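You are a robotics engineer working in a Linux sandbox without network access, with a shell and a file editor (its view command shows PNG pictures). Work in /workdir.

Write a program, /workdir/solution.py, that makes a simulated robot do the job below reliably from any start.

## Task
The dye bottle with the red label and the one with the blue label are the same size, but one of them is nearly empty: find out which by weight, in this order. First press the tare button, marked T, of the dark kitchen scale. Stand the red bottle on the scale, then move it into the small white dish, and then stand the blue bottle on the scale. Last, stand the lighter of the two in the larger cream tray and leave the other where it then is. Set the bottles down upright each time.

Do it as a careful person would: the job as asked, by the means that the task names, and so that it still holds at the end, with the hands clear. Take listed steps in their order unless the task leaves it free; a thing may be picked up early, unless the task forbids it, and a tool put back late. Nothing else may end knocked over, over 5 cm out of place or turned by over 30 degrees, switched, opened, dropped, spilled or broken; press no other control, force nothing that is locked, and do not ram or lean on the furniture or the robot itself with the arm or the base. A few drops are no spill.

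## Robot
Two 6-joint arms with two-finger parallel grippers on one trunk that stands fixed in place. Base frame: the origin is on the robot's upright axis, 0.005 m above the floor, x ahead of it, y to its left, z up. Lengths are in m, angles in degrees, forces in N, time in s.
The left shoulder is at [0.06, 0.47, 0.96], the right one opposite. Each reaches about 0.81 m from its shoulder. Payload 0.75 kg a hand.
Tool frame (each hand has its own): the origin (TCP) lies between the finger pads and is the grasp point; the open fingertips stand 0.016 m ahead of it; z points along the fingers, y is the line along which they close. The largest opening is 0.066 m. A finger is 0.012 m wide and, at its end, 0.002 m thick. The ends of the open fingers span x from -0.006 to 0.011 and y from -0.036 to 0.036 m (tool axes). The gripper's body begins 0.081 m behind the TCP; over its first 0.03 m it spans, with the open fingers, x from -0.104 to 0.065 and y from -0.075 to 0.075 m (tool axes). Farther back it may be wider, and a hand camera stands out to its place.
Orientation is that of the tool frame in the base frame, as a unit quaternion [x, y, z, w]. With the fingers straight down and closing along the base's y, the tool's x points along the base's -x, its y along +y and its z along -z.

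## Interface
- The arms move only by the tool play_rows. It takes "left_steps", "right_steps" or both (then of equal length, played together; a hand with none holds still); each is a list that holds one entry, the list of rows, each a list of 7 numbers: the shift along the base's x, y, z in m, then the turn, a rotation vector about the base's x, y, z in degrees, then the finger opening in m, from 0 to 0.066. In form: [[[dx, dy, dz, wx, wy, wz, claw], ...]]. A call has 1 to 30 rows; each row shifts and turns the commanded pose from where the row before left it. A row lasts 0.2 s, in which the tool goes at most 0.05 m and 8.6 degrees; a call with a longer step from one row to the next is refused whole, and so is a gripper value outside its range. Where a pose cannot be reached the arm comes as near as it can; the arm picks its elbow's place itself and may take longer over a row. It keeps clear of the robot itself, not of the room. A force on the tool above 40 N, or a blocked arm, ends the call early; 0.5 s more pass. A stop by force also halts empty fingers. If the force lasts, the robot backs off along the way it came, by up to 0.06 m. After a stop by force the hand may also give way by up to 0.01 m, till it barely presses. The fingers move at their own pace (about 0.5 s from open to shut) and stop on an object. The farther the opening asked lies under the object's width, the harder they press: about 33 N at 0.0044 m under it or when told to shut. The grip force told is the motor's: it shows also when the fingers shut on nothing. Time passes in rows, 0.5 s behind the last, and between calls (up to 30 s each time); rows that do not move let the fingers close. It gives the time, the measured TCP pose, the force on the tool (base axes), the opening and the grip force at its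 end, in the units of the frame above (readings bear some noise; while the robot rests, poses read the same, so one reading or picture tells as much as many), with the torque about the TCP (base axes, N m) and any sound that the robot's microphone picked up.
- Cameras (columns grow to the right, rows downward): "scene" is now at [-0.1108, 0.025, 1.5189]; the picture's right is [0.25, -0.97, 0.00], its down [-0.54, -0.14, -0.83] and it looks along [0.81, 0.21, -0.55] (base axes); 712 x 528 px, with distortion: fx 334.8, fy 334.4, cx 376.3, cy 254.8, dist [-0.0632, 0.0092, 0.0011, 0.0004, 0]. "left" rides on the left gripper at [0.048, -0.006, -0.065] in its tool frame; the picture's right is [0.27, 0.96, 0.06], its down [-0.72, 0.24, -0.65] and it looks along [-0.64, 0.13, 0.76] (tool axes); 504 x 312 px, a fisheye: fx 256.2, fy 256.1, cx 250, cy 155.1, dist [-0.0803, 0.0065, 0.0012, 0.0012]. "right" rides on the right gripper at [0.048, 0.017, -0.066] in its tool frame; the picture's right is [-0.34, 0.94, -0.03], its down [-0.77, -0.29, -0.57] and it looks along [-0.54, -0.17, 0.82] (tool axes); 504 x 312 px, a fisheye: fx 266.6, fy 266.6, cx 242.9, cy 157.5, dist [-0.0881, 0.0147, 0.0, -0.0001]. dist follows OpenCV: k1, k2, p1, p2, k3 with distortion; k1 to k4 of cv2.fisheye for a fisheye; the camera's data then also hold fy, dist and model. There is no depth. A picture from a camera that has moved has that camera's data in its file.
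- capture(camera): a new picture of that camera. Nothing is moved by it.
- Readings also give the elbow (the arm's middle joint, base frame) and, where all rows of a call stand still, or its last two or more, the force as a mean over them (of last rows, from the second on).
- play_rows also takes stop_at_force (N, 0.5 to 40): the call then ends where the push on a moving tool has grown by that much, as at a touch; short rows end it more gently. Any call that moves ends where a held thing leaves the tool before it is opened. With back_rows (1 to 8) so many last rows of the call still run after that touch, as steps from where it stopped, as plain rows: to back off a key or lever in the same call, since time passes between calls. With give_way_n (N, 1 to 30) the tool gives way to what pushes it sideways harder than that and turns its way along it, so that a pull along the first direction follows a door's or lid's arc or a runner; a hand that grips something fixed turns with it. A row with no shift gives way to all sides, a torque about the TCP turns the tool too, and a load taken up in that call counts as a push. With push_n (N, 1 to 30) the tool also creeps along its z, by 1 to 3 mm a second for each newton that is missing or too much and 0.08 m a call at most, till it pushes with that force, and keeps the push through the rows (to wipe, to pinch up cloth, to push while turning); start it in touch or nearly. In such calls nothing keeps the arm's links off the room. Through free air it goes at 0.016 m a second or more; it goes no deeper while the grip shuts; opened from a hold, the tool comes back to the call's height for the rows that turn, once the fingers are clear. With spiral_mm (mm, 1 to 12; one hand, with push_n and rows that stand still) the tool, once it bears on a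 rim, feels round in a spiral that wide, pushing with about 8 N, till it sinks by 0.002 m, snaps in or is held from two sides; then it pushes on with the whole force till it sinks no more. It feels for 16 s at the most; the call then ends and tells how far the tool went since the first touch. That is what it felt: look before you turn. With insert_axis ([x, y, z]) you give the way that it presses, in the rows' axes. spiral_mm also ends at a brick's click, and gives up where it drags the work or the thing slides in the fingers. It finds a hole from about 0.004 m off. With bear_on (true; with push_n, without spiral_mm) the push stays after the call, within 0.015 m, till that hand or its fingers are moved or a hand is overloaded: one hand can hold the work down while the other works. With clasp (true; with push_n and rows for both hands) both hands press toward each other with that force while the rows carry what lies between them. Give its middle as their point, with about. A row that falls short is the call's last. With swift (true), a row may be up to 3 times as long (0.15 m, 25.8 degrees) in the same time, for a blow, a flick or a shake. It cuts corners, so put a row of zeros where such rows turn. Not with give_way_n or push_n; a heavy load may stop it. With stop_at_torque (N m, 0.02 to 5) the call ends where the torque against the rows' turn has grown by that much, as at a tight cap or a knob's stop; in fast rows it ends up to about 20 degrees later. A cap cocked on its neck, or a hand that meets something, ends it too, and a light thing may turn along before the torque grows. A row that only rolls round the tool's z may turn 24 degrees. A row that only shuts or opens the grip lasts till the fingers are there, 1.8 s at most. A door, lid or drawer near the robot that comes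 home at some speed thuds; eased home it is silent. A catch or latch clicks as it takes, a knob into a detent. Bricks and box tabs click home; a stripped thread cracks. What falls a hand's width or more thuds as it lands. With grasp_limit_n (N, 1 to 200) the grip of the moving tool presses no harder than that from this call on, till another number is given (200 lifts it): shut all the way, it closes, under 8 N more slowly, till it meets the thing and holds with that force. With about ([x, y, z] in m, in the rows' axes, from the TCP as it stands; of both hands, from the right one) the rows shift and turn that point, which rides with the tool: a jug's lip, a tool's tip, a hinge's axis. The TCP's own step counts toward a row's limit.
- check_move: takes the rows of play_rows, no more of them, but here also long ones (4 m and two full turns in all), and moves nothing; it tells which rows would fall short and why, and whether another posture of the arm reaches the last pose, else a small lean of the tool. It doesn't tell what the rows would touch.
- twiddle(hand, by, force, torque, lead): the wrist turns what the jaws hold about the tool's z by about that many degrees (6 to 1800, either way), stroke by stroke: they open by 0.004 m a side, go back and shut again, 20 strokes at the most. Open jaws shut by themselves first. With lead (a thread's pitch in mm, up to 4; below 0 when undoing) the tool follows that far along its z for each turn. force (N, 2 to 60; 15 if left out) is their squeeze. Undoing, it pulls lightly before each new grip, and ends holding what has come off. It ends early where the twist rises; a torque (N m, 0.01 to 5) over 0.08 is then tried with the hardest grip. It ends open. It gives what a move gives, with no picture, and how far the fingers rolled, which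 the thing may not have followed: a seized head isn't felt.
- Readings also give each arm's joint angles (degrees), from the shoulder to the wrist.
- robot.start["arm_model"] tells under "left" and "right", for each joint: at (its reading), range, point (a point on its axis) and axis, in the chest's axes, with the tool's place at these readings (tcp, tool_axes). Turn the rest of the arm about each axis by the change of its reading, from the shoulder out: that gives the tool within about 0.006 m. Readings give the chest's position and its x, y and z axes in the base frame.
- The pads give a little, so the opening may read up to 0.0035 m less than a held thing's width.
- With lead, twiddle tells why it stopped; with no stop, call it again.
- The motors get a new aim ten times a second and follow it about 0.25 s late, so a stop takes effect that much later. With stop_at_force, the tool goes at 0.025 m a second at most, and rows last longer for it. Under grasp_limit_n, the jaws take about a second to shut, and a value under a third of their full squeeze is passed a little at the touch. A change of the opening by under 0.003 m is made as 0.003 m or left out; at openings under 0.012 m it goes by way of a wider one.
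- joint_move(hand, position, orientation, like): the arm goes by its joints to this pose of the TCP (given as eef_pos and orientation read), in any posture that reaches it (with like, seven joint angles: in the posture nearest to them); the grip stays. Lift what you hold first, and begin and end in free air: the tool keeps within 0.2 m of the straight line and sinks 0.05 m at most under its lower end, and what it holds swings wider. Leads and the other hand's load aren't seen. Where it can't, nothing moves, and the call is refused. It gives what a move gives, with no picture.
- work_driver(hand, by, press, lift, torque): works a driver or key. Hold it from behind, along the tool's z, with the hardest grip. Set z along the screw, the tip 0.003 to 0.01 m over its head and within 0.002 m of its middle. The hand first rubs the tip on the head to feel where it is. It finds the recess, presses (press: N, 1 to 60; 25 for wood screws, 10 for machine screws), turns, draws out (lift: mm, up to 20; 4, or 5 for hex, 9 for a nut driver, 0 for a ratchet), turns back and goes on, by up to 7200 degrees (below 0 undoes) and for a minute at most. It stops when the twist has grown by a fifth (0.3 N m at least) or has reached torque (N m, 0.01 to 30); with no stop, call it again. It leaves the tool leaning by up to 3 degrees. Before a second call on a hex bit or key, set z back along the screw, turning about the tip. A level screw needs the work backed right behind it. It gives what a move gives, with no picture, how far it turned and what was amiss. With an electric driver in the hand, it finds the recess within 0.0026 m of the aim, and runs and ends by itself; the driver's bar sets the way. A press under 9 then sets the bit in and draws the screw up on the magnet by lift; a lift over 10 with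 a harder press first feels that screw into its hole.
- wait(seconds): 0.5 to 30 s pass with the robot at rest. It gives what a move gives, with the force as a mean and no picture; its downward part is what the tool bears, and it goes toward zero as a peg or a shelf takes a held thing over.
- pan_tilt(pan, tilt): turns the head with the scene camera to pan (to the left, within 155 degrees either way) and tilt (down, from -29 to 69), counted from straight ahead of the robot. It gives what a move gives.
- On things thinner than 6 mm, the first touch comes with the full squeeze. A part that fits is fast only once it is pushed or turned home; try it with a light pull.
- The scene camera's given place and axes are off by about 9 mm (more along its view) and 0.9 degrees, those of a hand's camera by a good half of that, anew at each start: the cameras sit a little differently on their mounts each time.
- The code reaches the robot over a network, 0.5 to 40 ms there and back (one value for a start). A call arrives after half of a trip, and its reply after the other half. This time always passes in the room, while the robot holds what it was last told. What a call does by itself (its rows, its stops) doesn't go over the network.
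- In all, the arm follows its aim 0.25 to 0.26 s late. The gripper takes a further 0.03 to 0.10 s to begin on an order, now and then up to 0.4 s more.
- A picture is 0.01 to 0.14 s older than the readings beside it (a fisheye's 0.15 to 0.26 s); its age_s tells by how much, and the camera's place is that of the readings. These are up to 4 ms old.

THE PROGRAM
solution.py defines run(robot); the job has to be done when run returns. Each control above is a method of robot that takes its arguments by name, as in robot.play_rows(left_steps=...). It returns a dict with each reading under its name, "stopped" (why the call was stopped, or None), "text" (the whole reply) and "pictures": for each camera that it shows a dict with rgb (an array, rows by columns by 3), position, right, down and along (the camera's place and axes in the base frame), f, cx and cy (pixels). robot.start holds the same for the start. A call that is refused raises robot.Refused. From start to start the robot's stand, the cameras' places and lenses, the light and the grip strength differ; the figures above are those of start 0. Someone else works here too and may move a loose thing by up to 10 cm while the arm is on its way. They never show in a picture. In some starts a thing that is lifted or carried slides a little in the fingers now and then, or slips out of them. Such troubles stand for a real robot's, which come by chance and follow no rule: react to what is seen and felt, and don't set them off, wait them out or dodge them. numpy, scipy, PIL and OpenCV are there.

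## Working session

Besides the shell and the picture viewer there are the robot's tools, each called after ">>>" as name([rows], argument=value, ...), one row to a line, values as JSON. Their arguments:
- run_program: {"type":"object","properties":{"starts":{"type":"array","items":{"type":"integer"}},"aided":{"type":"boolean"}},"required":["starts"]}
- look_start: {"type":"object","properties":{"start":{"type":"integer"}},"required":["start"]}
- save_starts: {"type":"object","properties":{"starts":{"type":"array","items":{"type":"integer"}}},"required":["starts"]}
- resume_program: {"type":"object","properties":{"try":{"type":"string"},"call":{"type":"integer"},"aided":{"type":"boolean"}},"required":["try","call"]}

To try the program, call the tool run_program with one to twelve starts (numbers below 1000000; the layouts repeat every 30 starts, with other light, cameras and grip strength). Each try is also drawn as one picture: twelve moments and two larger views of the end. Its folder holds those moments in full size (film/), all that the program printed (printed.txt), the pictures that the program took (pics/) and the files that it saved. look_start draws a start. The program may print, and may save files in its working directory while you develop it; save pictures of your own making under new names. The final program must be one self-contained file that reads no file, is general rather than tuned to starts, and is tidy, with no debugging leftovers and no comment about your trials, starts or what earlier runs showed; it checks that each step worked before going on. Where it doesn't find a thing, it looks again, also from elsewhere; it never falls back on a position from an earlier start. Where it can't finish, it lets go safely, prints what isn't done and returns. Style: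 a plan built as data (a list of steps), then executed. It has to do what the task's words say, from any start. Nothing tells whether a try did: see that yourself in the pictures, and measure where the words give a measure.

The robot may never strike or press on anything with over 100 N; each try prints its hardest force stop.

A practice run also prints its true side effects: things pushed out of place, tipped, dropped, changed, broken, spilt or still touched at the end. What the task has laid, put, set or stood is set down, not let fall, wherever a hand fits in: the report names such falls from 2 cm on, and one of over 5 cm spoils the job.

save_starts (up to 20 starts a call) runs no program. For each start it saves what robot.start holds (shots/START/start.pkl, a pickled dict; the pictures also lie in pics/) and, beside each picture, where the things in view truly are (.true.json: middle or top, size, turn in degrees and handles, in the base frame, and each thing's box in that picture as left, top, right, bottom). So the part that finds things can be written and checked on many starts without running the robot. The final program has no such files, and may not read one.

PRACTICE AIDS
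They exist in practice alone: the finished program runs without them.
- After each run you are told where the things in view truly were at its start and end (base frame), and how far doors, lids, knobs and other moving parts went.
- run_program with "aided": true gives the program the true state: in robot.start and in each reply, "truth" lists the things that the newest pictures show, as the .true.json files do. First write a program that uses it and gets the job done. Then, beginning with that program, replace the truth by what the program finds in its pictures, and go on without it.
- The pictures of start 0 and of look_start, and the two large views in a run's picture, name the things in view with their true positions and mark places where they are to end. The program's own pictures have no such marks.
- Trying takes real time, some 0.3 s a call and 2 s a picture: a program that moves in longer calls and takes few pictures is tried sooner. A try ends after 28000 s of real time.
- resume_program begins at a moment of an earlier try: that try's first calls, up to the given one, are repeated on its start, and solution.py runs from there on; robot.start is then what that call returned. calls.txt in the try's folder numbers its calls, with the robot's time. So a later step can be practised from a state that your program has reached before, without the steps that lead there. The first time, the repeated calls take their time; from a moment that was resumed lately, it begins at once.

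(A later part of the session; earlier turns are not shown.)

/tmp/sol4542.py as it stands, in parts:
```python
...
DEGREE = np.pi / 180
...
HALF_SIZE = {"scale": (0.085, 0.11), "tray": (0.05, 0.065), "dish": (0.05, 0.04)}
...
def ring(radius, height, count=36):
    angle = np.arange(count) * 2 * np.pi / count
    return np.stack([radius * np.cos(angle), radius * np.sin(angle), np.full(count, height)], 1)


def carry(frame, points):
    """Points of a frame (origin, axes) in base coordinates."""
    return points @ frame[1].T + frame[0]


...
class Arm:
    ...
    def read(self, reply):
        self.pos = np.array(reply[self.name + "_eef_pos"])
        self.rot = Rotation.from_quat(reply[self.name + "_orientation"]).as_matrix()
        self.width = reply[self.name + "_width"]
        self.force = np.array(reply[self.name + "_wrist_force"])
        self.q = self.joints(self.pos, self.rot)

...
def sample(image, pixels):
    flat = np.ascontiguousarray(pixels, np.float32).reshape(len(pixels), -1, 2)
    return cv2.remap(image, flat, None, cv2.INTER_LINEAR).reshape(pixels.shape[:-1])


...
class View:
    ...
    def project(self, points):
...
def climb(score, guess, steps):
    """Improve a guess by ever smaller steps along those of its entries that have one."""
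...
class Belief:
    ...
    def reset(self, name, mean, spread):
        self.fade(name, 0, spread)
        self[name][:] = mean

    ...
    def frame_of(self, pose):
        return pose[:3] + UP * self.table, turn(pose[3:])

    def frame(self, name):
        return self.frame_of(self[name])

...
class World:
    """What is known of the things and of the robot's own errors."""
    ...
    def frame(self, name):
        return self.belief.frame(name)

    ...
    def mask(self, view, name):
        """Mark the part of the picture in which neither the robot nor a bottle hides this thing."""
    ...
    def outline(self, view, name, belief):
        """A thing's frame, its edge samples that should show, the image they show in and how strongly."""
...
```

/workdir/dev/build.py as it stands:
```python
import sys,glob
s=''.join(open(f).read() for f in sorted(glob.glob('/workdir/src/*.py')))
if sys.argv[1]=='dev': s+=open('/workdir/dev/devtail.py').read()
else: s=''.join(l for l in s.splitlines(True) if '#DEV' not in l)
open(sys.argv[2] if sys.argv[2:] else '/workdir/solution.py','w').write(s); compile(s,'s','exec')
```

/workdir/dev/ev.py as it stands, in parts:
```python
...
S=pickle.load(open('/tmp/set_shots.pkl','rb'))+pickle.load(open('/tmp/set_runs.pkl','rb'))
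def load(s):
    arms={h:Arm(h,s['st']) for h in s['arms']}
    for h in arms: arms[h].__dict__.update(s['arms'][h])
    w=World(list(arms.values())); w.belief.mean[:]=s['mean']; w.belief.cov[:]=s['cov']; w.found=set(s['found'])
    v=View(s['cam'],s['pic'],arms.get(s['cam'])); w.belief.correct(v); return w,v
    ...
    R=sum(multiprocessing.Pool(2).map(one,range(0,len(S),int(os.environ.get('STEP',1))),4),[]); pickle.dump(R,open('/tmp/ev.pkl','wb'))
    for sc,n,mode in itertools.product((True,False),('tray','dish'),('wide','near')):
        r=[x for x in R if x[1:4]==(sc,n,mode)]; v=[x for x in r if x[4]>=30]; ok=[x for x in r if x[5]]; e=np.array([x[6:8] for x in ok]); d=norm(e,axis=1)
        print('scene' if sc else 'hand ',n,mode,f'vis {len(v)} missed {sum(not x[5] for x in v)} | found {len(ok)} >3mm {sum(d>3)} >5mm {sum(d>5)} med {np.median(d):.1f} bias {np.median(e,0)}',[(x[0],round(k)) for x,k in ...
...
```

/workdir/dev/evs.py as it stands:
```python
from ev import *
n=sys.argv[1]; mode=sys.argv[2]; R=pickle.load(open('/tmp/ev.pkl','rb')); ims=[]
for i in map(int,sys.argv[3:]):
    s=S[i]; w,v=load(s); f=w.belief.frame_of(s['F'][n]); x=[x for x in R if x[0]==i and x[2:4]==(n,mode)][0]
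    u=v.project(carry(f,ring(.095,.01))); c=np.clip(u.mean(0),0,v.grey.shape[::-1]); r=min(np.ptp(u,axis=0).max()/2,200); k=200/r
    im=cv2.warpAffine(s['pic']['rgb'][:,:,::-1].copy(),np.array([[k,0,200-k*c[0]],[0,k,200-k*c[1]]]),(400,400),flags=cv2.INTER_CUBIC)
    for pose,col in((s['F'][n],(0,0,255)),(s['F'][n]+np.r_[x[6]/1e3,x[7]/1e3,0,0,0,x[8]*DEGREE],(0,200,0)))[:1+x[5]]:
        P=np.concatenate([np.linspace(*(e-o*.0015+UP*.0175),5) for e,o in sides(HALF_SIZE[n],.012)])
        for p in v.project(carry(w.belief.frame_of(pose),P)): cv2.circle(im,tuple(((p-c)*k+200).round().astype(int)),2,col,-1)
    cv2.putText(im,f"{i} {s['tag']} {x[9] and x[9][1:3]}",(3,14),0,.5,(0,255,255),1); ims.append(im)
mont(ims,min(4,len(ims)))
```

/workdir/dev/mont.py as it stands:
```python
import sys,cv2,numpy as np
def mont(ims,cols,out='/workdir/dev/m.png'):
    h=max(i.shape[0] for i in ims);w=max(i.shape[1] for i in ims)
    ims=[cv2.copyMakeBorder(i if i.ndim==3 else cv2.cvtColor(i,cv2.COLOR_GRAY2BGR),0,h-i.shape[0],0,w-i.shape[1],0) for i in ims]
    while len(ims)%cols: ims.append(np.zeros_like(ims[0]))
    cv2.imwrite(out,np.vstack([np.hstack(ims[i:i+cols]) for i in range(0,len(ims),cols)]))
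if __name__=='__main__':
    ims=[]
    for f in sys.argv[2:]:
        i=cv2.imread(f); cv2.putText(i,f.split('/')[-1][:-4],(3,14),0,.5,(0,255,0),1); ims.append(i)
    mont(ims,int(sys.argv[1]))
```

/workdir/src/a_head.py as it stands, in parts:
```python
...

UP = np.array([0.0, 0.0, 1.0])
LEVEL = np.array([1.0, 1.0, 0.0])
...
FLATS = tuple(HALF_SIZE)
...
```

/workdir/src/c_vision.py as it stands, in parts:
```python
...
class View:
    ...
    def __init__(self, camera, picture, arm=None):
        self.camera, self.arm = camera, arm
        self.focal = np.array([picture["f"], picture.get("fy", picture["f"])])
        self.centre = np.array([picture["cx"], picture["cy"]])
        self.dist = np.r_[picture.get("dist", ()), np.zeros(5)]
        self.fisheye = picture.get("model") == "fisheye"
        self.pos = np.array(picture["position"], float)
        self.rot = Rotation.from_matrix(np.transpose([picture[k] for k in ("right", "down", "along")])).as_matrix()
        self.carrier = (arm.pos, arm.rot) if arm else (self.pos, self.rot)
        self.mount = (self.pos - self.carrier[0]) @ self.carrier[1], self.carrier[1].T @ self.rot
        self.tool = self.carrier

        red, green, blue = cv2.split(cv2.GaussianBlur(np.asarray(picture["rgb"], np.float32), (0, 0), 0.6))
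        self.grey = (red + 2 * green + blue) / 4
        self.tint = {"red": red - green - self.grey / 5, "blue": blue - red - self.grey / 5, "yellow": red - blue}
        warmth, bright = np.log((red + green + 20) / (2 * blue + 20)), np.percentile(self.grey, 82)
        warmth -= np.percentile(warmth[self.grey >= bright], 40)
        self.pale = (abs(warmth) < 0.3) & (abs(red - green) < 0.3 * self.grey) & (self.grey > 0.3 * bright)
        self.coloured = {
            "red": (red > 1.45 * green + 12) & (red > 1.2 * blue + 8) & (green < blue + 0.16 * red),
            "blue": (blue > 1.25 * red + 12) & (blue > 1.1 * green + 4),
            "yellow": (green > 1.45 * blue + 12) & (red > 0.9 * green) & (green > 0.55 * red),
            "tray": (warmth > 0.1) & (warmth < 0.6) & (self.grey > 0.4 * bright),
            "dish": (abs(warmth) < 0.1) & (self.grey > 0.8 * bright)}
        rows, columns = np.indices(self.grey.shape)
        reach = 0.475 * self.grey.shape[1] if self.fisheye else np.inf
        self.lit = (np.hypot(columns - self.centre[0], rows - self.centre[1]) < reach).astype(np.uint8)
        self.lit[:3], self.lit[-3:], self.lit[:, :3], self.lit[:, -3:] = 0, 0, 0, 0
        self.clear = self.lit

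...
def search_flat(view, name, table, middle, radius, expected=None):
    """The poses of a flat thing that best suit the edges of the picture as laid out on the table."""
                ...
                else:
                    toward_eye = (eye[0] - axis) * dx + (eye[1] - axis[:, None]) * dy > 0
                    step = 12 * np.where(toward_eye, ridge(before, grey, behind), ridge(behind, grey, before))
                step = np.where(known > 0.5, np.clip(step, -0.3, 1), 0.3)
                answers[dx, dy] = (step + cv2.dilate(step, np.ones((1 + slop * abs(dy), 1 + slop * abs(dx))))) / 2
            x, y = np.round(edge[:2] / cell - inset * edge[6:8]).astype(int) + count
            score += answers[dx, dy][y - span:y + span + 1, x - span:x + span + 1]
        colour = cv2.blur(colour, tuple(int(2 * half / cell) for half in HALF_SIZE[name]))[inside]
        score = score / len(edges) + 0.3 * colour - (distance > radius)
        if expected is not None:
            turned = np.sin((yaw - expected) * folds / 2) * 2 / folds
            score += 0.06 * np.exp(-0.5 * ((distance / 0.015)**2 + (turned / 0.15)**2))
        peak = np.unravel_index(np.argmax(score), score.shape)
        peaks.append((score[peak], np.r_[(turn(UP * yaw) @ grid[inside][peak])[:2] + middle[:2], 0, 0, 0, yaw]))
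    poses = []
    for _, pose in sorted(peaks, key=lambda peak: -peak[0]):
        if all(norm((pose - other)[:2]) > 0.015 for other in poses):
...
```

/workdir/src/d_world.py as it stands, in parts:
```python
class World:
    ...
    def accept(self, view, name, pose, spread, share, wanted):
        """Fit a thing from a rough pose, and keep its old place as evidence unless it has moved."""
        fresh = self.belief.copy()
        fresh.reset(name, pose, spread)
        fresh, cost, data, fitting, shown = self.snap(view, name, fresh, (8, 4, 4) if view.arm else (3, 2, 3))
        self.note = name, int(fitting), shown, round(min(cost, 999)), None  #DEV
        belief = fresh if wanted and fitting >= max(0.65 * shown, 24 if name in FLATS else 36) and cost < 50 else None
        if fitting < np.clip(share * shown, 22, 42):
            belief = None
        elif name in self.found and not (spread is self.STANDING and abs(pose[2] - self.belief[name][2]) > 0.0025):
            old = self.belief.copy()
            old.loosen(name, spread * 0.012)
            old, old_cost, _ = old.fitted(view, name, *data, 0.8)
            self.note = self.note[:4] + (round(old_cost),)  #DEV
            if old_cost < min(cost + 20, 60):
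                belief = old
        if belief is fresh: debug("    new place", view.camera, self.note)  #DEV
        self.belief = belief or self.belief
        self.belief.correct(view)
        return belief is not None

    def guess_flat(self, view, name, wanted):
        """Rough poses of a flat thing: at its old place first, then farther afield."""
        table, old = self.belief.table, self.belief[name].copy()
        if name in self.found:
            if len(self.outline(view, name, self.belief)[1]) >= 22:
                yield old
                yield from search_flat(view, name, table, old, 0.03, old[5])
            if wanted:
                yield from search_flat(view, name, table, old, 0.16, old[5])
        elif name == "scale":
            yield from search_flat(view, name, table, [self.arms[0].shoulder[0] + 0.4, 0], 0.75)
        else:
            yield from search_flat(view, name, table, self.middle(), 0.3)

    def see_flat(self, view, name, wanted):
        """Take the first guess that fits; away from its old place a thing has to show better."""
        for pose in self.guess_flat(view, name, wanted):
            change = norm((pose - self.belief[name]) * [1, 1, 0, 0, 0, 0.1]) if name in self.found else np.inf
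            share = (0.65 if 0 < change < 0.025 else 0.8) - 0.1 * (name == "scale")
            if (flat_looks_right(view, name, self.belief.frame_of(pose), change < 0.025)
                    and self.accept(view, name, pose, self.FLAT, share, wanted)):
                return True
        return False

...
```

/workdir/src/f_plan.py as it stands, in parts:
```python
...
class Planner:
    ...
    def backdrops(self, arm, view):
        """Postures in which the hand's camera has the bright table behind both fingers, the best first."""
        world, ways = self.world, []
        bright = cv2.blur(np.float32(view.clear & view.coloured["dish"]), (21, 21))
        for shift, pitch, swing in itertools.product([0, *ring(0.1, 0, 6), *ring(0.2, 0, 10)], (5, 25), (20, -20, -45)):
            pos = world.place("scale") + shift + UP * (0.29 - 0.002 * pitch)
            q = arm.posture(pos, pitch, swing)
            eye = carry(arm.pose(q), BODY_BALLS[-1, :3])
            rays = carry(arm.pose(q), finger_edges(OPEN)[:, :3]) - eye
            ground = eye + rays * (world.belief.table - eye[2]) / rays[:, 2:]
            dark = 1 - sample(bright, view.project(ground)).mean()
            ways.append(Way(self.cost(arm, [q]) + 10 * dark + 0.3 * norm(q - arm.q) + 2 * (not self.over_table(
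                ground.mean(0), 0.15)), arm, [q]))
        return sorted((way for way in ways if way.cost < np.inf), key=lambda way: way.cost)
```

View /workdir/dev/m.png

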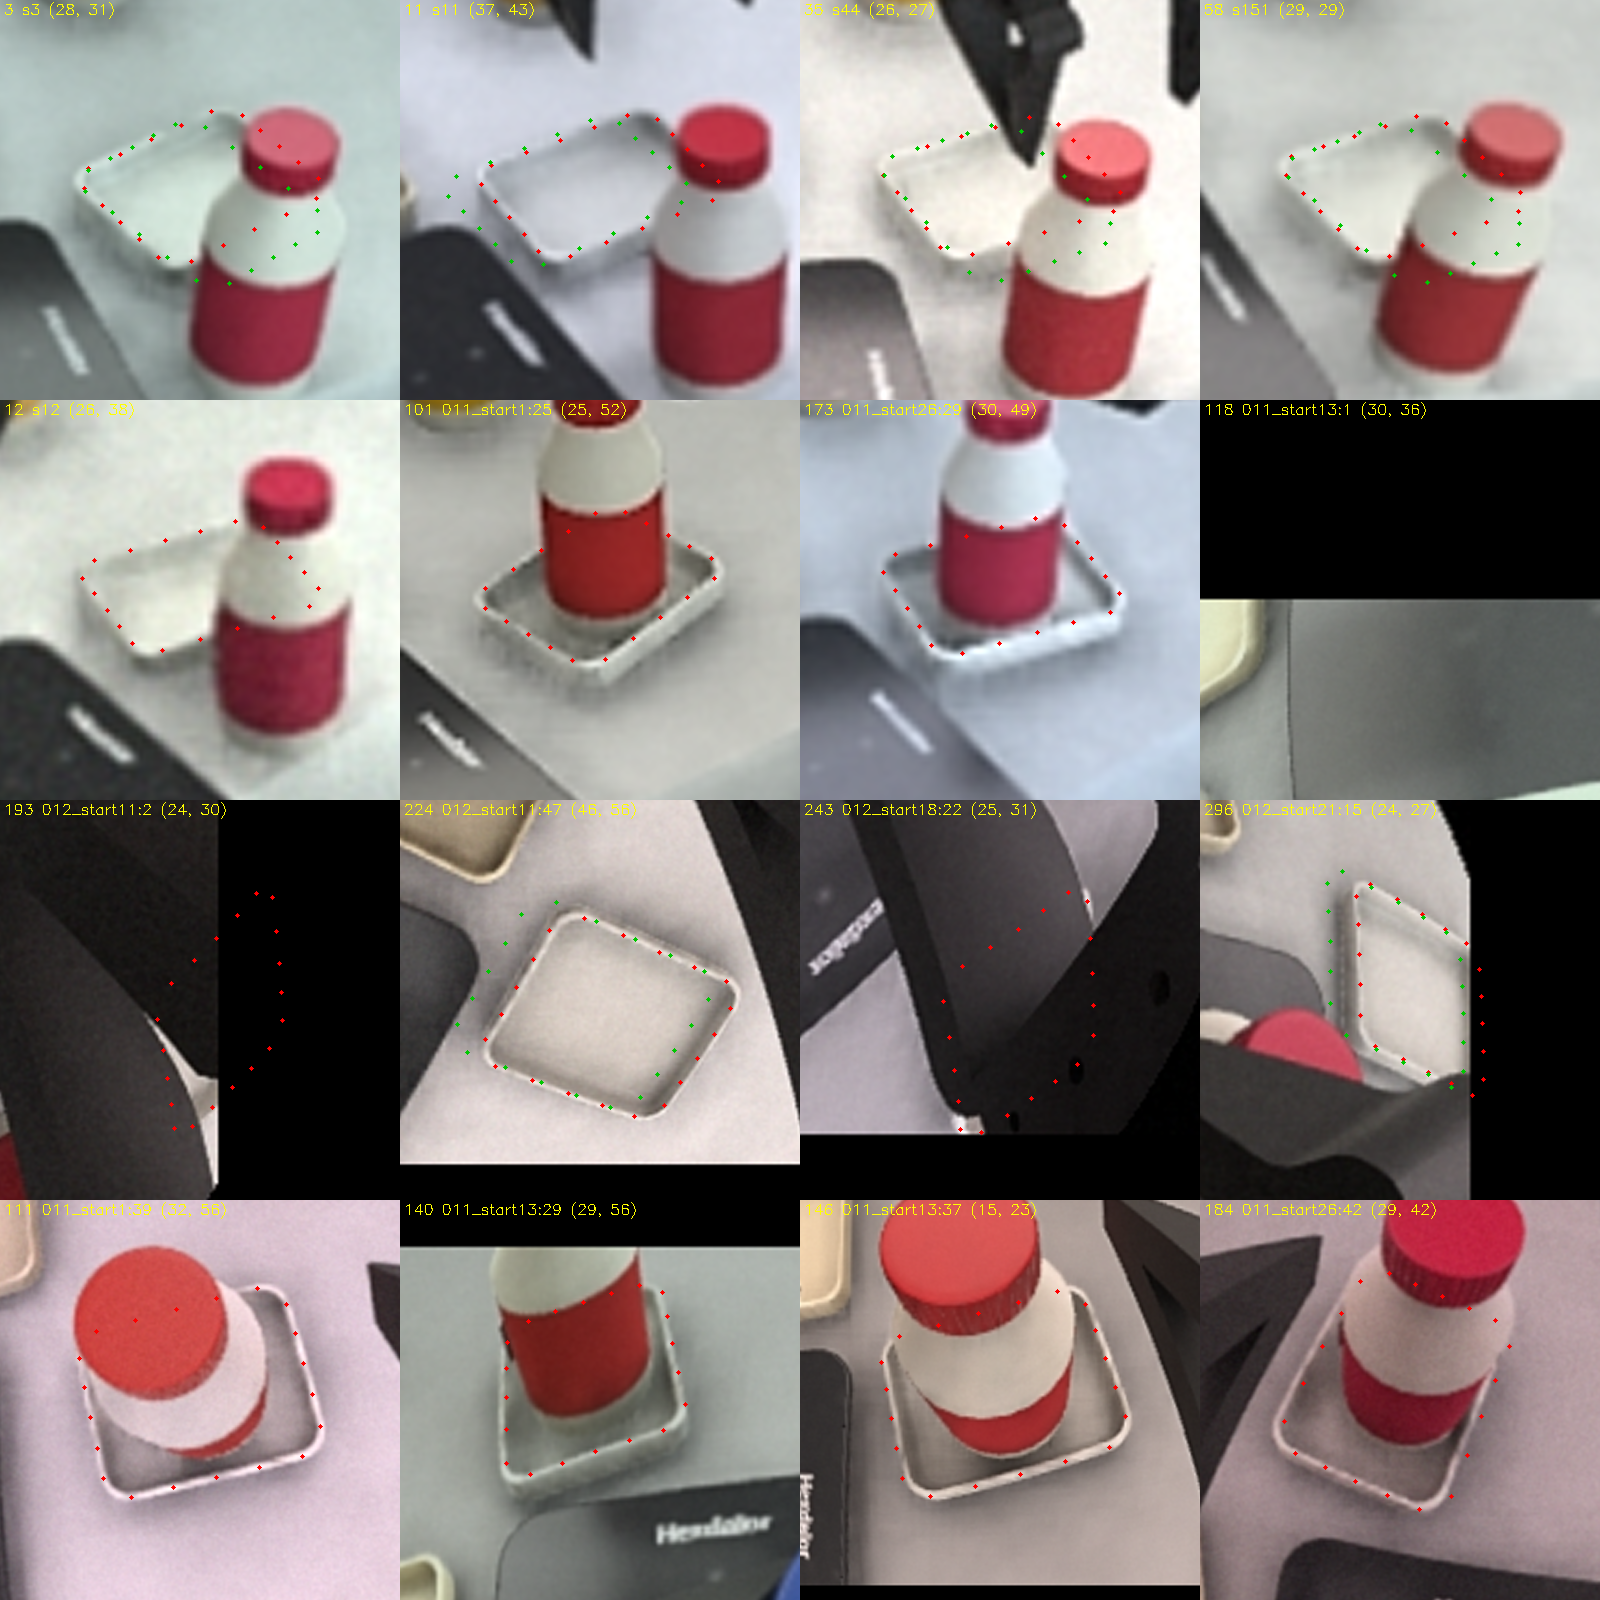

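```bash
cd /workdir && cat dev/prof2.py; cat dev/rp.py; diff <(cat src/*.py) <(head -1600 solution.py) | head -100; ls /tmp/*.pkl
```

```text
from ev import *
t=np.arange(-.025,.0251,.0005)
if not os.path.exists('/tmp/prof.pkl'):
  G={}
  for i,s in enumerate(S):
    w,v=load(s); C=cv2.split(cv2.GaussianBlur(np.float32(s['pic']['rgb']),(0,0),.6))
    for n in('tray','dish'):
        if n not in s['F']: continue
        w.mask(v,n); f=w.belief.frame_of(s['F'][n]); eye=(v.pos-f[0])@f[1]
        for e,o in sides(HALF_SIZE[n],.012):
            P=np.linspace(*(e-o*.0015+UP*.0175),14); d=(eye-P[0])@o; tw=o*np.sign(d)
            px=v.project(carry(f,P[:,None]+t[:,None]*tw)); ok=(sample(v.clear,px[:,20:80])>0).all(1)
            if ok.sum()>=6: G.setdefault((s['cam']=='scene',n,bool(d>0)),[]).append(np.array([sample(c,px)[ok].mean(0) for c in C]))
  pickle.dump(G,open('/tmp/prof.pkl','wb'))
G=pickle.load(open('/tmp/prof.pkl','rb'))
for k in sorted(G):
    A=np.array(G[k]); print('scene' if k[0] else 'hand',k[1],'near' if k[2] else 'far',len(A))
    for cn,cw in (('grey',(.25,.5,.25)),('warm',(.8,.7,-.5)),('warm2',(1.2,.8,-1.2)))[:1+2*(k[1]=='tray')]:
        I=np.einsum('c,ncs->ns',cw,A); s=f'   {cn:6}'
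        for d,wa in((3,0),(3,.5),(3,1),(3,1.5),(4,1),(3,-1)):
            a=I-np.roll(I,2*d,1); R=I-np.roll(I,-2*d,1)+(wa*a if wa>=0 else np.maximum(1.5*a,.3*a)); e=t[30:71][R[:,30:71].argmax(1)]*1000
            s+=f' | {d},{wa}: {np.percentile(e,[5,25,50,75,95])}'.replace('  ',' ')
        print(s)
# replay a try's log through the current program (moves are ignored: logged replies are fed in order)
import os,sys; sys.path.insert(0,'/workdir/dev')
_f=f'/tmp/sol{os.getpid()}.py'; os.system('python3 /workdir/dev/build.py dev '+_f); exec(compile(open(_f).read(),_f,'exec'))
from mont import mont
def overlay(w,view,pic,names):
    im=pic['rgb'][:,:,::-1].copy(); w.belief.correct(view)
    im=cv2.resize(im,None,fx=2,fy=2)
    for n in list(w.found)+['fingers']*bool(view.arm):
        w.mask(view,'scale' if n=='fingers' else n); f,e,_,_=w.outline(view,n,w.belief)
        for u in view.project(carry(f,e[:,:3])): cv2.circle(im,tuple((u*2+.5).round().astype(int)),1,(0,255,0) if n in names else (0,128,255),-1)
    if not view.arm:
        u=np.clip((view.project(w.place('scale')+[.08,0,.04])*2).astype(int),[504,312],[920,744]); im=im[u[1]-312:u[1]+312,u[0]-504:u[0]+504].copy()
    return im
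def replay(run,upto=999,show=()):
    L=pickle.load(open(f'/workdir/runs/{run}/log.pkl','rb'))
    class R: start=L[0][2]
    job=Job(R); w=job.world; k=0; ims=[]
    for n,a,o in L[1:]:
        _truth[:]=o.get('truth') or []; _t[0]=o.get('time_s',_t[0])
        if 'left_eef_pos' in o:
            for arm in job.arms.values():
                was=arm.width; g={b:w.grip(b,w.tool(arm)) for b in w.bottles()}; arm.read(o)
                if was>.045 and .026<arm.width<.045 and g:
                    b=min(g,key=lambda b:norm(g[b][0])); w.held[b]=g[b][0]*[1,0,1],g[b][1]; holder=arm
                if w.held and arm is holder and not .026<arm.width<.045: job.let_fall(arm)
        if n.startswith('capture'):
            c=a['camera']; R.capture=lambda **kw:o
            if c!='scene':
                for b in w.held: w.ride(b,holder)
            print(k,end=''); seen=job.look(c,*FLATS)
            for b in w.held:
                if b in seen: w.held[b]=w.grip(b,w.tool(holder))
            if k in show: ims.append(overlay(w,job.views[c],o['pictures'][c],seen))
            k+=1
            if k>upto: break
    if ims: mont(ims,min(2,len(ims)))
    return job
_acc=World.accept
def acc(self,view,name,pose,*a,**k):
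    r=_acc(self,view,name,pose,*a,**k)
    if name in os.environ.get('DBG',''): print('    ',view.camera,r,self.note,(pose*[1000,1000,1000,57,57,57]).round(),round(getattr(self,'score',0),2) if name in BOTTLES else '')
    return r
World.accept=acc
_flr=flat_looks_right
def flat_looks_right(view,name,frame,expected):
    r=_flr(view,name,frame,expected)
    if not r and name in os.environ.get('DBG',''): print('     looks wrong',name,(frame[0]*1000).round(),round(heading(frame[1][:,0])*57.3),expected)
    return r
if __name__=='__main__':
    show=list(map(int,sys.argv[2:])); replay(sys.argv[1],max(show or [999]),show)
221c221
<     """For an eye in the thing's axes: the scale's outline and display, or the rim of tray or dish."""
---
>     """For an eye in the thing's axes: the scale's outline and display, or the tops of the shaded walls."""
226a227,228
>         elif outside:
>             edges.append(stroke(*ends + UP * 0.017, out, 14))
228,229c230
<             toward = out if outside else -out
<             edges.append(stroke(*ends - out * 0.0015 + toward * 0.0005 + UP * 0.0175, toward, 14))
---
>             edges.append(stroke(*ends - out * 0.003 + UP * 0.0167, -out, 14))
294,299d294
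< def ridge(before, middle, behind):
<     """How much a brightness looks like a rim, whether the wall before it is lit or in the shade."""
<     rise = middle - behind
<     return middle - before + np.maximum(1.5 * rise, 0.8 * rise)
< 
< 
385c380
<         """Each sample's pixel, its outward normal in the picture and the pixels to a millimetre along that."""
---
>         """Each sample's pixel and its outward normal in the picture."""
390c385
<         return at, normal * np.where(across < 0, -1, 1)[:, None], abs(across)
---
>         return at, normal * np.where(across < 0, -1, 1)[:, None]
392,394c387,389
<     def trace(self, image, frame, edges, window, contrast, rim):
<         """Look across each sample for the real edge or rim. Gives its pixel, its normal and whether it is there."""
<         at, normal, zoom = self.normals(frame, edges)
---
>     def trace(self, image, frame, edges, window, contrast):
>         """Look across each sample for the real edge. Gives its pixel, its normal and whether it is there."""
>         at, normal = self.normals(frame, edges)
399,400c394,395
<             pixels = at[:, None] + normal[:, None] * (steps + shift)[..., None]
<             return np.mean([sample(image, pixels + k * tangent) for k in range(-1 - 2 * rim, 2 + 2 * rim)], 0)
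---
>             pixels = at[:, None] + normal[:, None] * (steps + shift)[:, None]
>             return sum(sample(image, pixels + k * tangent) for k in (-1, 0, 1)) / 3
402,403c397
<         width = np.maximum(3 * zoom, 1.2)[:, None]
<         answer = ridge(profile(width), profile(0), profile(-width)) if rim else profile(-1.2) - profile(1.2)
---
>         answer = profile(-1.2) - profile(1.2)
424c418
<     folds, slop, inset = (1, 4, 0.8) if name == "scale" else (2, 0, 0.25)
---
>     folds, slop, gain = (1, 4, 4) if name == "scale" else (2, 0, 12)
436,439c430,431
<                 before, behind = (np.roll(grey, (way * dy, way * dx), (0, 1)) for way in (-2, 2))
<                 if name == "scale":
<                     step = 4 * (grey - before)
<                 else:
---
>                 shade = np.roll(grey, (-2 * dy, -2 * dx), (0, 1))
>                 if name != "scale":
441,442c433,434
<                     step = 12 * np.where(toward_eye, ridge(before, grey, behind), ridge(behind, grey, before))
<                 step = np.where(known > 0.5, np.clip(step, -0.3, 1), 0.3)
---
>                     shade = np.where(toward_eye, shade, np.roll(grey, (2 * dy, 2 * dx), (0, 1)))
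>                 step = np.where(known > 0.5, np.clip((grey - shade) * gain, -0.3, 1), 0.3)
444c436
<             x, y = np.round(edge[:2] / cell - inset * edge[6:8]).astype(int) + count
---
>             x, y = np.round(edge[:2] / cell - 0.8 * edge[6:8]).astype(int) + count
735c727
<         at, normal, _ = view.normals(frame, edges)
---
>         at, normal = view.normals(frame, edges)
738c730
<             return frame, edges[shown], view.grey, 10 if name == "scale" else 4
---
>             return frame, edges[shown], view.grey, 10 if name == "scale" else 5
751c743
<             pixels, normals, there = view.trace(image, frame, edges, window, contrast, name in ("tray", "dish"))
---
>             pixels, normals, there = view.trace(image, frame, edges, window, contrast)
1590a1583,1600
> 
> 
> import pickle, time, traceback
> np.set_printoptions(precision=1, suppress=True, linewidth=220)
> _out = None; _truth = []; _t = [0]
> _TN = {'scale': 'kitchen scale', 'tray': 'finished work tray', 'dish': 'gem dish'}
> def debug(*a): print(*a, file=_out, flush=True)
> def report(job, camera, seen, wanted):
>     w = job.world; s = ''
>     for n in FLATS + BOTTLES:
>         if n in seen:
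>             if n in _TN: L = [(np.array(t['centre']) - [0, 0, .009] if 'centre' in t else np.array(t['top']) - [0, 0, .003], 0) for t in _truth if t['name'] == _TN[n]]
>             else: L = [(np.array(t['centre']), t['tilt']) for t in _truth if t['name'] == 'dye bottle cap']
>             L = [l for l in L if n in _TN or norm(l[0] - w.place(n)) < .06]
>             s += ' ' + n[0].upper()
>             if L:
>                 p, t = min(L, key=lambda l: norm(l[0] - w.place(n))); s += str(((w.place(n) - p) * 1000).round().astype(int).tolist()).replace(' ', '')
>                 e = np.degrees(np.arccos(min(w.axis(n)[2], 1)))
/tmp/disp_a.pkl
/tmp/disp_b.pkl
/tmp/ev.pkl
/tmp/ims.pkl
/tmp/prof.pkl
/tmp/set_runs.pkl
/tmp/set_shots.pkl
```

```bash
cd /workdir && python3 - <<'E'
import re
p='src/c_vision.py'; s=open(p).read()
s=s.replace("return middle - before + np.maximum(1.5 * rise, 0.8 * rise)","return middle - before + np.maximum(P['pos'] * rise, P['neg'] * rise)")
s=s.replace("toward * 0.0005 + UP","toward * P['off'] + UP")
s=s.replace("step = 12 * np.where","step = P['gain'] * np.where")
s=s.replace("np.clip(step, -0.3, 1), 0.3)","np.clip(step, -0.3, 1), 0.3 if name == 'scale' else P['hid'])")
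s=s.replace("0.3 * colour - (dist","P['col'] * colour - (dist")
s=s.replace('''"dish": (abs(warmth) < 0.1) & (self.grey > 0.8 * bright)}''','''"dish": (abs(warmth) < 0.1) & (self.grey > 0.4 * bright),
            "table": (abs(warmth) < 0.1) & (self.grey > 0.8 * bright)}''')
s=s.replace("width = np.maximum(3 * zoom, 1.2)","width = np.maximum(P['wid'] * zoom, 1.2)")
open(p,'w').write(s)
p='src/f_plan.py'; s=open(p).read()
s=s.replace('view.coloured["dish"]','view.coloured["table"]'); open(p,'w').write(s)
p='src/d_world.py'; s=open(p).read()
s=s.replace('10 if name == "scale" else 4','10 if name == "scale" else P["ch"] if view.arm else P["cs"]')
s=s.replace('24 if name in FLATS else 36','36')
s=s.replace('''                yield old
                yield from search_flat(view, name, table, old, 0.03, old[5])''','''                if name == "scale":
                    yield old
                yield from search_flat(view, name, table, old, 0.03, old[5])[:P['top']]''')
s=s.replace("(0.65 if 0 < change < 0.025 else 0.8)","(0.65 if 0 < change < 0.025 else P['share'])")
open(p,'w').write(s)
p='src/a_head.py'; s=open(p).read()
s=s.replace('UP = np.array','import os; P = dict(pos=1.5, neg=.6, off=.0005, gain=5, hid=.25, col=.3, wid=3, ch=10, cs=4, top=1, share=.8); P.update(eval("dict(%s)" % os.environ.get("P", "")))\nUP = np.array',1); open(p,'w').write(s)
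p='dev/ev.py'; s=open(p).read()
s=s.replace("if x[4]>=30]","if x[4]>=(42 if mode=='wide' else 32)]")
s=s.replace("    for sc,n,mode in itertools","""    if os.environ.get('SHORT'):
        o=f"{os.environ.get('P',''):32}"
        for sc,n in itertools.product((True,False),('tray','dish')):
            r=[x for x in R if x[1:3]==(sc,n)]; v=[x for x in r if x[4]>=(42 if x[3]=='wide' else 32)]; e=np.array([x[6:8] for x in r if x[5]]); d=norm(e,axis=1)
            o+=f"| {'sh'[not sc]}{n[0]} M{sum(not x[5] for x in v)}/{len(v)} >4:{sum(d>4)} >7:{sum(d>7)} {np.median(d):.1f} b{np.median(e,0)[0]:.1f} "
        print(o); sys.exit()
    for sc,n,mode in itertools""")
open(p,'w').write(s)
E
export OMP_NUM_THREADS=1; time python3 dev/ev.py
```

```text
scene tray wide vis 118 missed 0 | found 150 >3mm 75 >5mm 4 med 3.0 bias [ 2.5 -0.9] [(62, 21), (186, 16), (190, 15), (354, 21)] M []
scene tray near vis 170 missed 0 | found 205 >3mm 98 >5mm 4 med 2.9 bias [ 2.6 -0.8] [(221, 8), (227, 9), (297, 5), (354, 6)] M []
scene dish wide vis 74 missed 3 | found 108 >3mm 46 >5mm 20 med 2.6 bias [ 1.1 -0.9] [(1, 413), (9, 386), (41, 458), (46, 435), (52, 466), (62, 297), (77, 443), (89, 412)] M [245, 267, 283]
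scene dish near vis 152 missed 0 | found 201 >3mm 63 >5mm 18 med 2.3 bias [ 1.1 -0.9] [(11, 16), (29, 6), (92, 8), (202, 32), (244, 9), (245, 6), (251, 10), (254, 10)] M []
hand  tray wide vis 37 missed 0 | found 50 >3mm 1 >5mm 0 med 1.2 bias [0.7 0.7] [] M []
hand  tray near vis 60 missed 2 | found 81 >3mm 2 >5mm 0 med 1.2 bias [0.5 0.5] [] M [181, 300]
hand  dish wide vis 25 missed 2 | found 34 >3mm 5 >5mm 2 med 1.4 bias [ 0.7 -0.4] [(323, 175), (347, 17)] M [146, 167]
hand  dish near vis 49 missed 2 | found 67 >3mm 15 >5mm 2 med 1.5 bias [ 0.9 -0.2] [(279, 6), (380, 24)] M [230, 347]
259
real	4m20.242s
user	8m12.262s
sys	0m6.375s
```

```bash
cd /workdir/dev && export OMP_NUM_THREADS=1; python3 - <<'E'
import pickle,numpy as np
R=pickle.load(open('/tmp/ev.pkl','rb'))
for n in('tray','dish'):
  for m in('wide','near'):
    print(n,m,[(x[0],x[4],round(x[6]),round(x[7]),round(x[8]),x[9][1:3]) for x in R if x[2:4]==(n,m) and x[5] and np.hypot(x[6],x[7])>6])
E
python3 evs.py dish near 11 92 202 244 251 254 380 230 347 267 283 279
```

```text
tray wide [(62, 35, -15, -14, -1, (36, 41)), (186, 37, -11, 12, 0, (42, 48)), (190, 34, -10, 11, -2, (36, 36)), (354, 38, -7, 19, 2, (42, 53))]
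tray near [(221, 29, 4, 8, -5, (30, 33)), (227, 26, 3, 8, -2, (24, 25))]
dish wide [(1, 28, 51, 409, -16, (48, 56)), (9, 34, -32, 384, 68, (45, 56)), (41, 28, -37, 457, -15, (45, 56)), (46, 31, -56, 431, -8, (48, 56)), (52, 34, 64, 461, -77, (50, 56)), (62, 34, -127, 268, -27, (44, 51)), (77, 34, -87, 434, -1, (44, 56)), (89, 27, 51, 409, -15, (43, 56)), (91, 6, -25, 418, -15, (45, 56)), (92, 38, 0, 8, 90, (42, 45)), (98, 18, -24, 418, -15, (48, 56)), (202, 27, -40, 397, -1, (48, 56)), (205, 4, -68, 400, -3, (43, 56)), (244, 39, -9, 2, 1, (37, 42)), (250, 2, 41, 384, -1, (42, 56)), (251, 43, -10, 2, 1, (47, 53)), (265, 6, 21, 430, 14, (51, 56)), (280, 44, -6, 1, -1, (45, 45)), (281, 56, -6, 0, 0, (49, 56)), (323, 20, -33, -172, -78, (42, 56)), (347, 36, -11, 13, 1, (39, 42))]
dish near [(11, 38, 5, 15, 3, (36, 43)), (92, 38, 0, 8, 90, (42, 45)), (202, 27, -32, -1, 2, (26, 31)), (244, 39, -9, 2, 1, (37, 42)), (245, 48, -6, 0, 0, (38, 56)), (251, 43, -10, 2, 1, (47, 53)), (254, 34, -9, 2, 1, (34, 38)), (257, 7, -26, 6, 11, (22, 25)), (273, 28, -7, 0, 1, (37, 39)), (277, 32, -6, 0, 1, (36, 39)), (280, 44, -6, 1, 0, (45, 45)), (281, 56, -6, 0, 0, (49, 56)), (282, 56, -6, 0, 0, (46, 56)), (283, 56, -9, 1, 0, (40, 56)), (335, 25, -2, -7, 1, (22, 25)), (380, 20, -19, 14, 1, (30, 33))]
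```

View /workdir/dev/m.png

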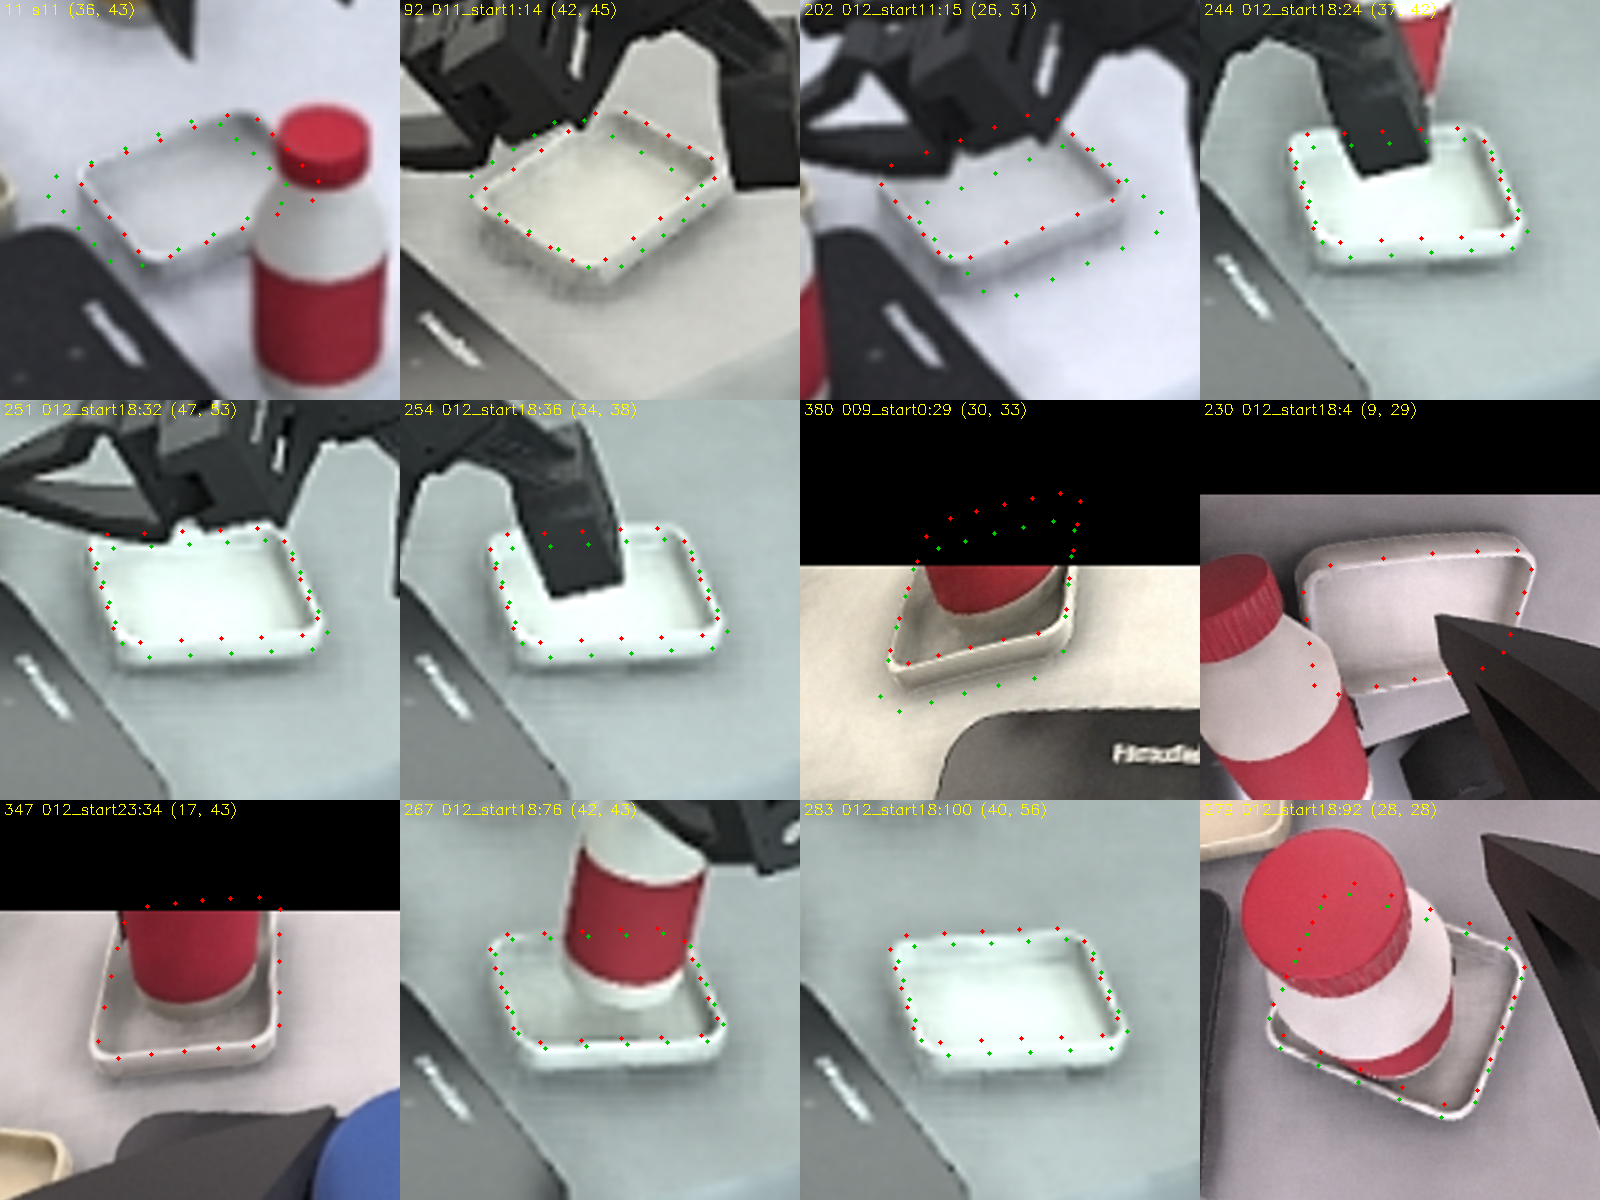

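```bash
cd /workdir/dev && export OMP_NUM_THREADS=1; cat > gen.py <<'E'
from ev import *
Q=dict(blur=1.0,ao=.008,r=.012,wall=.003,fl=.0035,foot=0.0,fz=.002,H=.0175,pre=.6,power=1,mar=.012,grad=1); Q.update(eval("dict(%s)"%os.environ.get('Q','')))
def rays(v,px):
    seen=((px-v.centre)/v.focal).reshape(-1,1,2)
    pl=cv2.fisheye.undistortPoints(seen,np.eye(3),v.dist[:4]) if v.fisheye else cv2.undistortPoints(seen,np.eye(3),v.dist[:5])
    return np.dstack([pl.reshape(px.shape),np.ones(px.shape[:2])])@v.rot.T
class Sh:
    def __init__(s,v,n,frame):
        s.v,s.n=v,n
        u=v.project(carry(frame,ring(norm(HALF_SIZE[n])+.025,.008)))
        lo,hi=np.clip(u.min(0),0,v.grey.shape[::-1]),np.clip(u.max(0),0,v.grey.shape[::-1])
        s.mm=norm(frame[0]-v.pos)/v.focal[0]; k=max(1,.0014/s.mm); s.mm*=k; s.k=k
        px=np.dstack(np.meshgrid(*[np.arange(int(a),b+4*k,k) for a,b in zip(lo,hi)]))
        r=rays(v,px); s.r=np.float32(r[...,:2]/np.maximum(-r[...,2:],.05))
        s.g=cv2.GaussianBlur(sample(v.grey,px),(0,0),Q['pre']); s.c=cv2.erode(sample(v.clear,px),np.ones((3,3),np.uint8))>0
    def __call__(s,frame,show=False):
        eye=(s.v.pos-frame[0])@frame[1]; r=s.r@np.float32(frame[1][:2,:2])
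        def depth(z):
            e=abs(np.float32(eye[:2])+r*np.float32(eye[2]-z))-np.float32(HALF_SIZE[s.n])+np.float32(Q['r']); x,y=np.maximum(e[...,0],0),np.maximum(e[...,1],0)
            return np.hypot(x,y)+np.minimum(np.maximum(e[...,0],e[...,1]),0)-Q['r'],x/(x+y+1e-6)
        ins=lambda d:np.clip(.5-d/np.float32(1.3*s.mm),0,1)
        (top,ta),(mid,_),(fl,fa),(ft,_)=depth(Q['H']),depth(.009),depth(.0035+Q['fz']),depth(Q['fz'])
        body,op=ins(top),ins(top+Q['wall']); floor=op*ins(fl+Q['fl']); inner=op-floor; outer=(1-body)*ins(np.minimum(ft+Q['foot'],mid)); table=1-body-outer
        ax=inner*fa+outer*ta
        B=[body-op,floor,inner,outer,ax,table*np.exp(-np.maximum(ft,0)/Q['ao']),floor*np.exp(np.minimum(fl,0)/Q['ao'])]
        if Q['grad']: B.append(inner*np.clip(-top/(fl-top+1e-6),0,1)+outer*np.clip(top/(top-ft+1e-6),0,1))
        B=np.dstack([cv2.GaussianBlur(b,(0,0),np.hypot(Q['pre'],Q['blur']/s.k**.5)) for b in B]+[s.g])
        m=(s.c&(np.minimum(ft,top)<Q['mar']))[:-1,:-1]
        D=np.concatenate([(B[1:,:-1]-B[:-1,:-1])[m],(B[:-1,1:]-B[:-1,:-1])[m]])
        if len(D)<200: return 0
        if Q['power']<1: D[:,-1]=np.sign(D[:,-1])*((abs(D[:,-1])+3)**Q['power']-3**Q['power'])
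        G=np.float64(D.T@D); c=np.linalg.solve(G[:-1,:-1]+.3*np.eye(len(G)-1),G[:-1,-1]); s.coef=c
        if show: return s.g*s.c,(B[...,:-1]@c+np.median((s.g-B[...,:-1]@c)[:-1,:-1][m]))*s.c
        return c@G[:-1,-1]/G[-1,-1]
def one(i):
    s=S[i]; out=[]; rng=np.random.default_rng(i)
    for n in('tray','dish'):
        if n not in s['F']: continue
        w,v=load(s); w.mask(v,n); w.belief.reset(n,s['F'][n],World.FLAT); vis=len(w.outline(v,n,w.belief)[1])
        if vis<24: continue
        t=time.time(); g=s['F'][n]+rng.normal(size=6)*[.003,.003,0,0,0,.03]; sh=Sh(v,n,w.belief.frame_of(g))
        r,p=climb(lambda p:sh(w.belief.frame_of(p)),g,[.003,.003,0,0,0,.05]); e=p-s['F'][n]; sh(w.belief.frame_of(p))
        out.append((i,s['cam']=='scene',n,'near',vis,True,e[0]*1000,e[1]*1000,e[5]/DEGREE,(0,round(r,2),vis),time.time()-t,sh.coef))
    return out
if __name__=='__main__':
    cv2.setNumThreads(1)
    if sys.argv[1:]:
        ims=[]
        for i in map(int,sys.argv[2:]):
            s=S[i]; n=sys.argv[1]; w,v=load(s); w.mask(v,n); sh=Sh(v,n,w.belief.frame_of(s['F'][n])); r,p=climb(lambda p:sh(w.belief.frame_of(p)),s['F'][n],[.003,.003,0,0,0,.05])
            for a in sh(w.belief.frame_of(p),True):
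                im=cv2.cvtColor(cv2.resize(np.uint8(np.clip(a,0,255)),(300,250),interpolation=cv2.INTER_CUBIC),8); cv2.putText(im,f"{i} {r:.2f} {((p-s['F'][n])[:2]*1000).round(1)}",(3,14),0,.5,(0,0,255),1); ims.append(im)
        mont(ims,4); sys.exit()
    R=sum(multiprocessing.Pool(2).map(one,range(0,len(S),int(os.environ.get('STEP',1))),4),[]); pickle.dump(R,open('/tmp/ev.pkl','wb')); print(os.environ.get('Q',''))
    for sc,n in itertools.product((True,False),('tray','dish')):
        r=[x for x in R if x[1:3]==(sc,n)]; e=np.array([x[6:8] for x in r]); d=norm(e,axis=1)
        print(' ','scene' if sc else 'hand ',n,len(r),f'>3 {sum(d>3)} >5 {sum(d>5)} med {np.median(d):.1f} bias {np.median(e,0)} R2',np.percentile([x[9][1]*100 for x in r],[0,5,25,50,95]),[(x[0],round(k)) for x,k in zip(r,d) if k>5][:8],round(np.mean([x[10] for x in r]),2))
E
time python3 gen.py; python3 gen.py dish 11 92 244 283 267 224 380 279
```

```text
  scene tray 203 >3 15 >5 6 med 1.3 bias [-0.2  0.1] R2 [39.  58.1 67.  74.  83. ] [(3, 14), (46, 6), (63, 7), (265, 8), (272, 25), (354, 7)] 0.03
  scene dish 196 >3 24 >5 11 med 1.3 bias [0. 0.] R2 [51.  63.8 72.  75.  82. ] [(38, 11), (39, 12), (60, 7), (75, 10), (77, 8), (92, 8), (222, 5), (225, 7)] 0.02
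  hand  tray 84 >3 15 >5 8 med 0.9 bias [0.4 0.3] R2 [33.  48.3 64.8 72.  81. ] [(90, 8), (97, 6), (131, 5), (226, 6), (249, 12), (263, 6), (264, 6), (292, 5)] 0.11
  hand  dish 60 >3 19 >5 8 med 1.9 bias [0.4 0. ] R2 [23.  25.9 70.8 75.  85. ] [(125, 6), (129, 11), (146, 5), (197, 5), (315, 8), (340, 6), (368, 7), (386, 7)] 0.08
real	0m21.563s
user	0m38.408s
sys	0m2.486s
```

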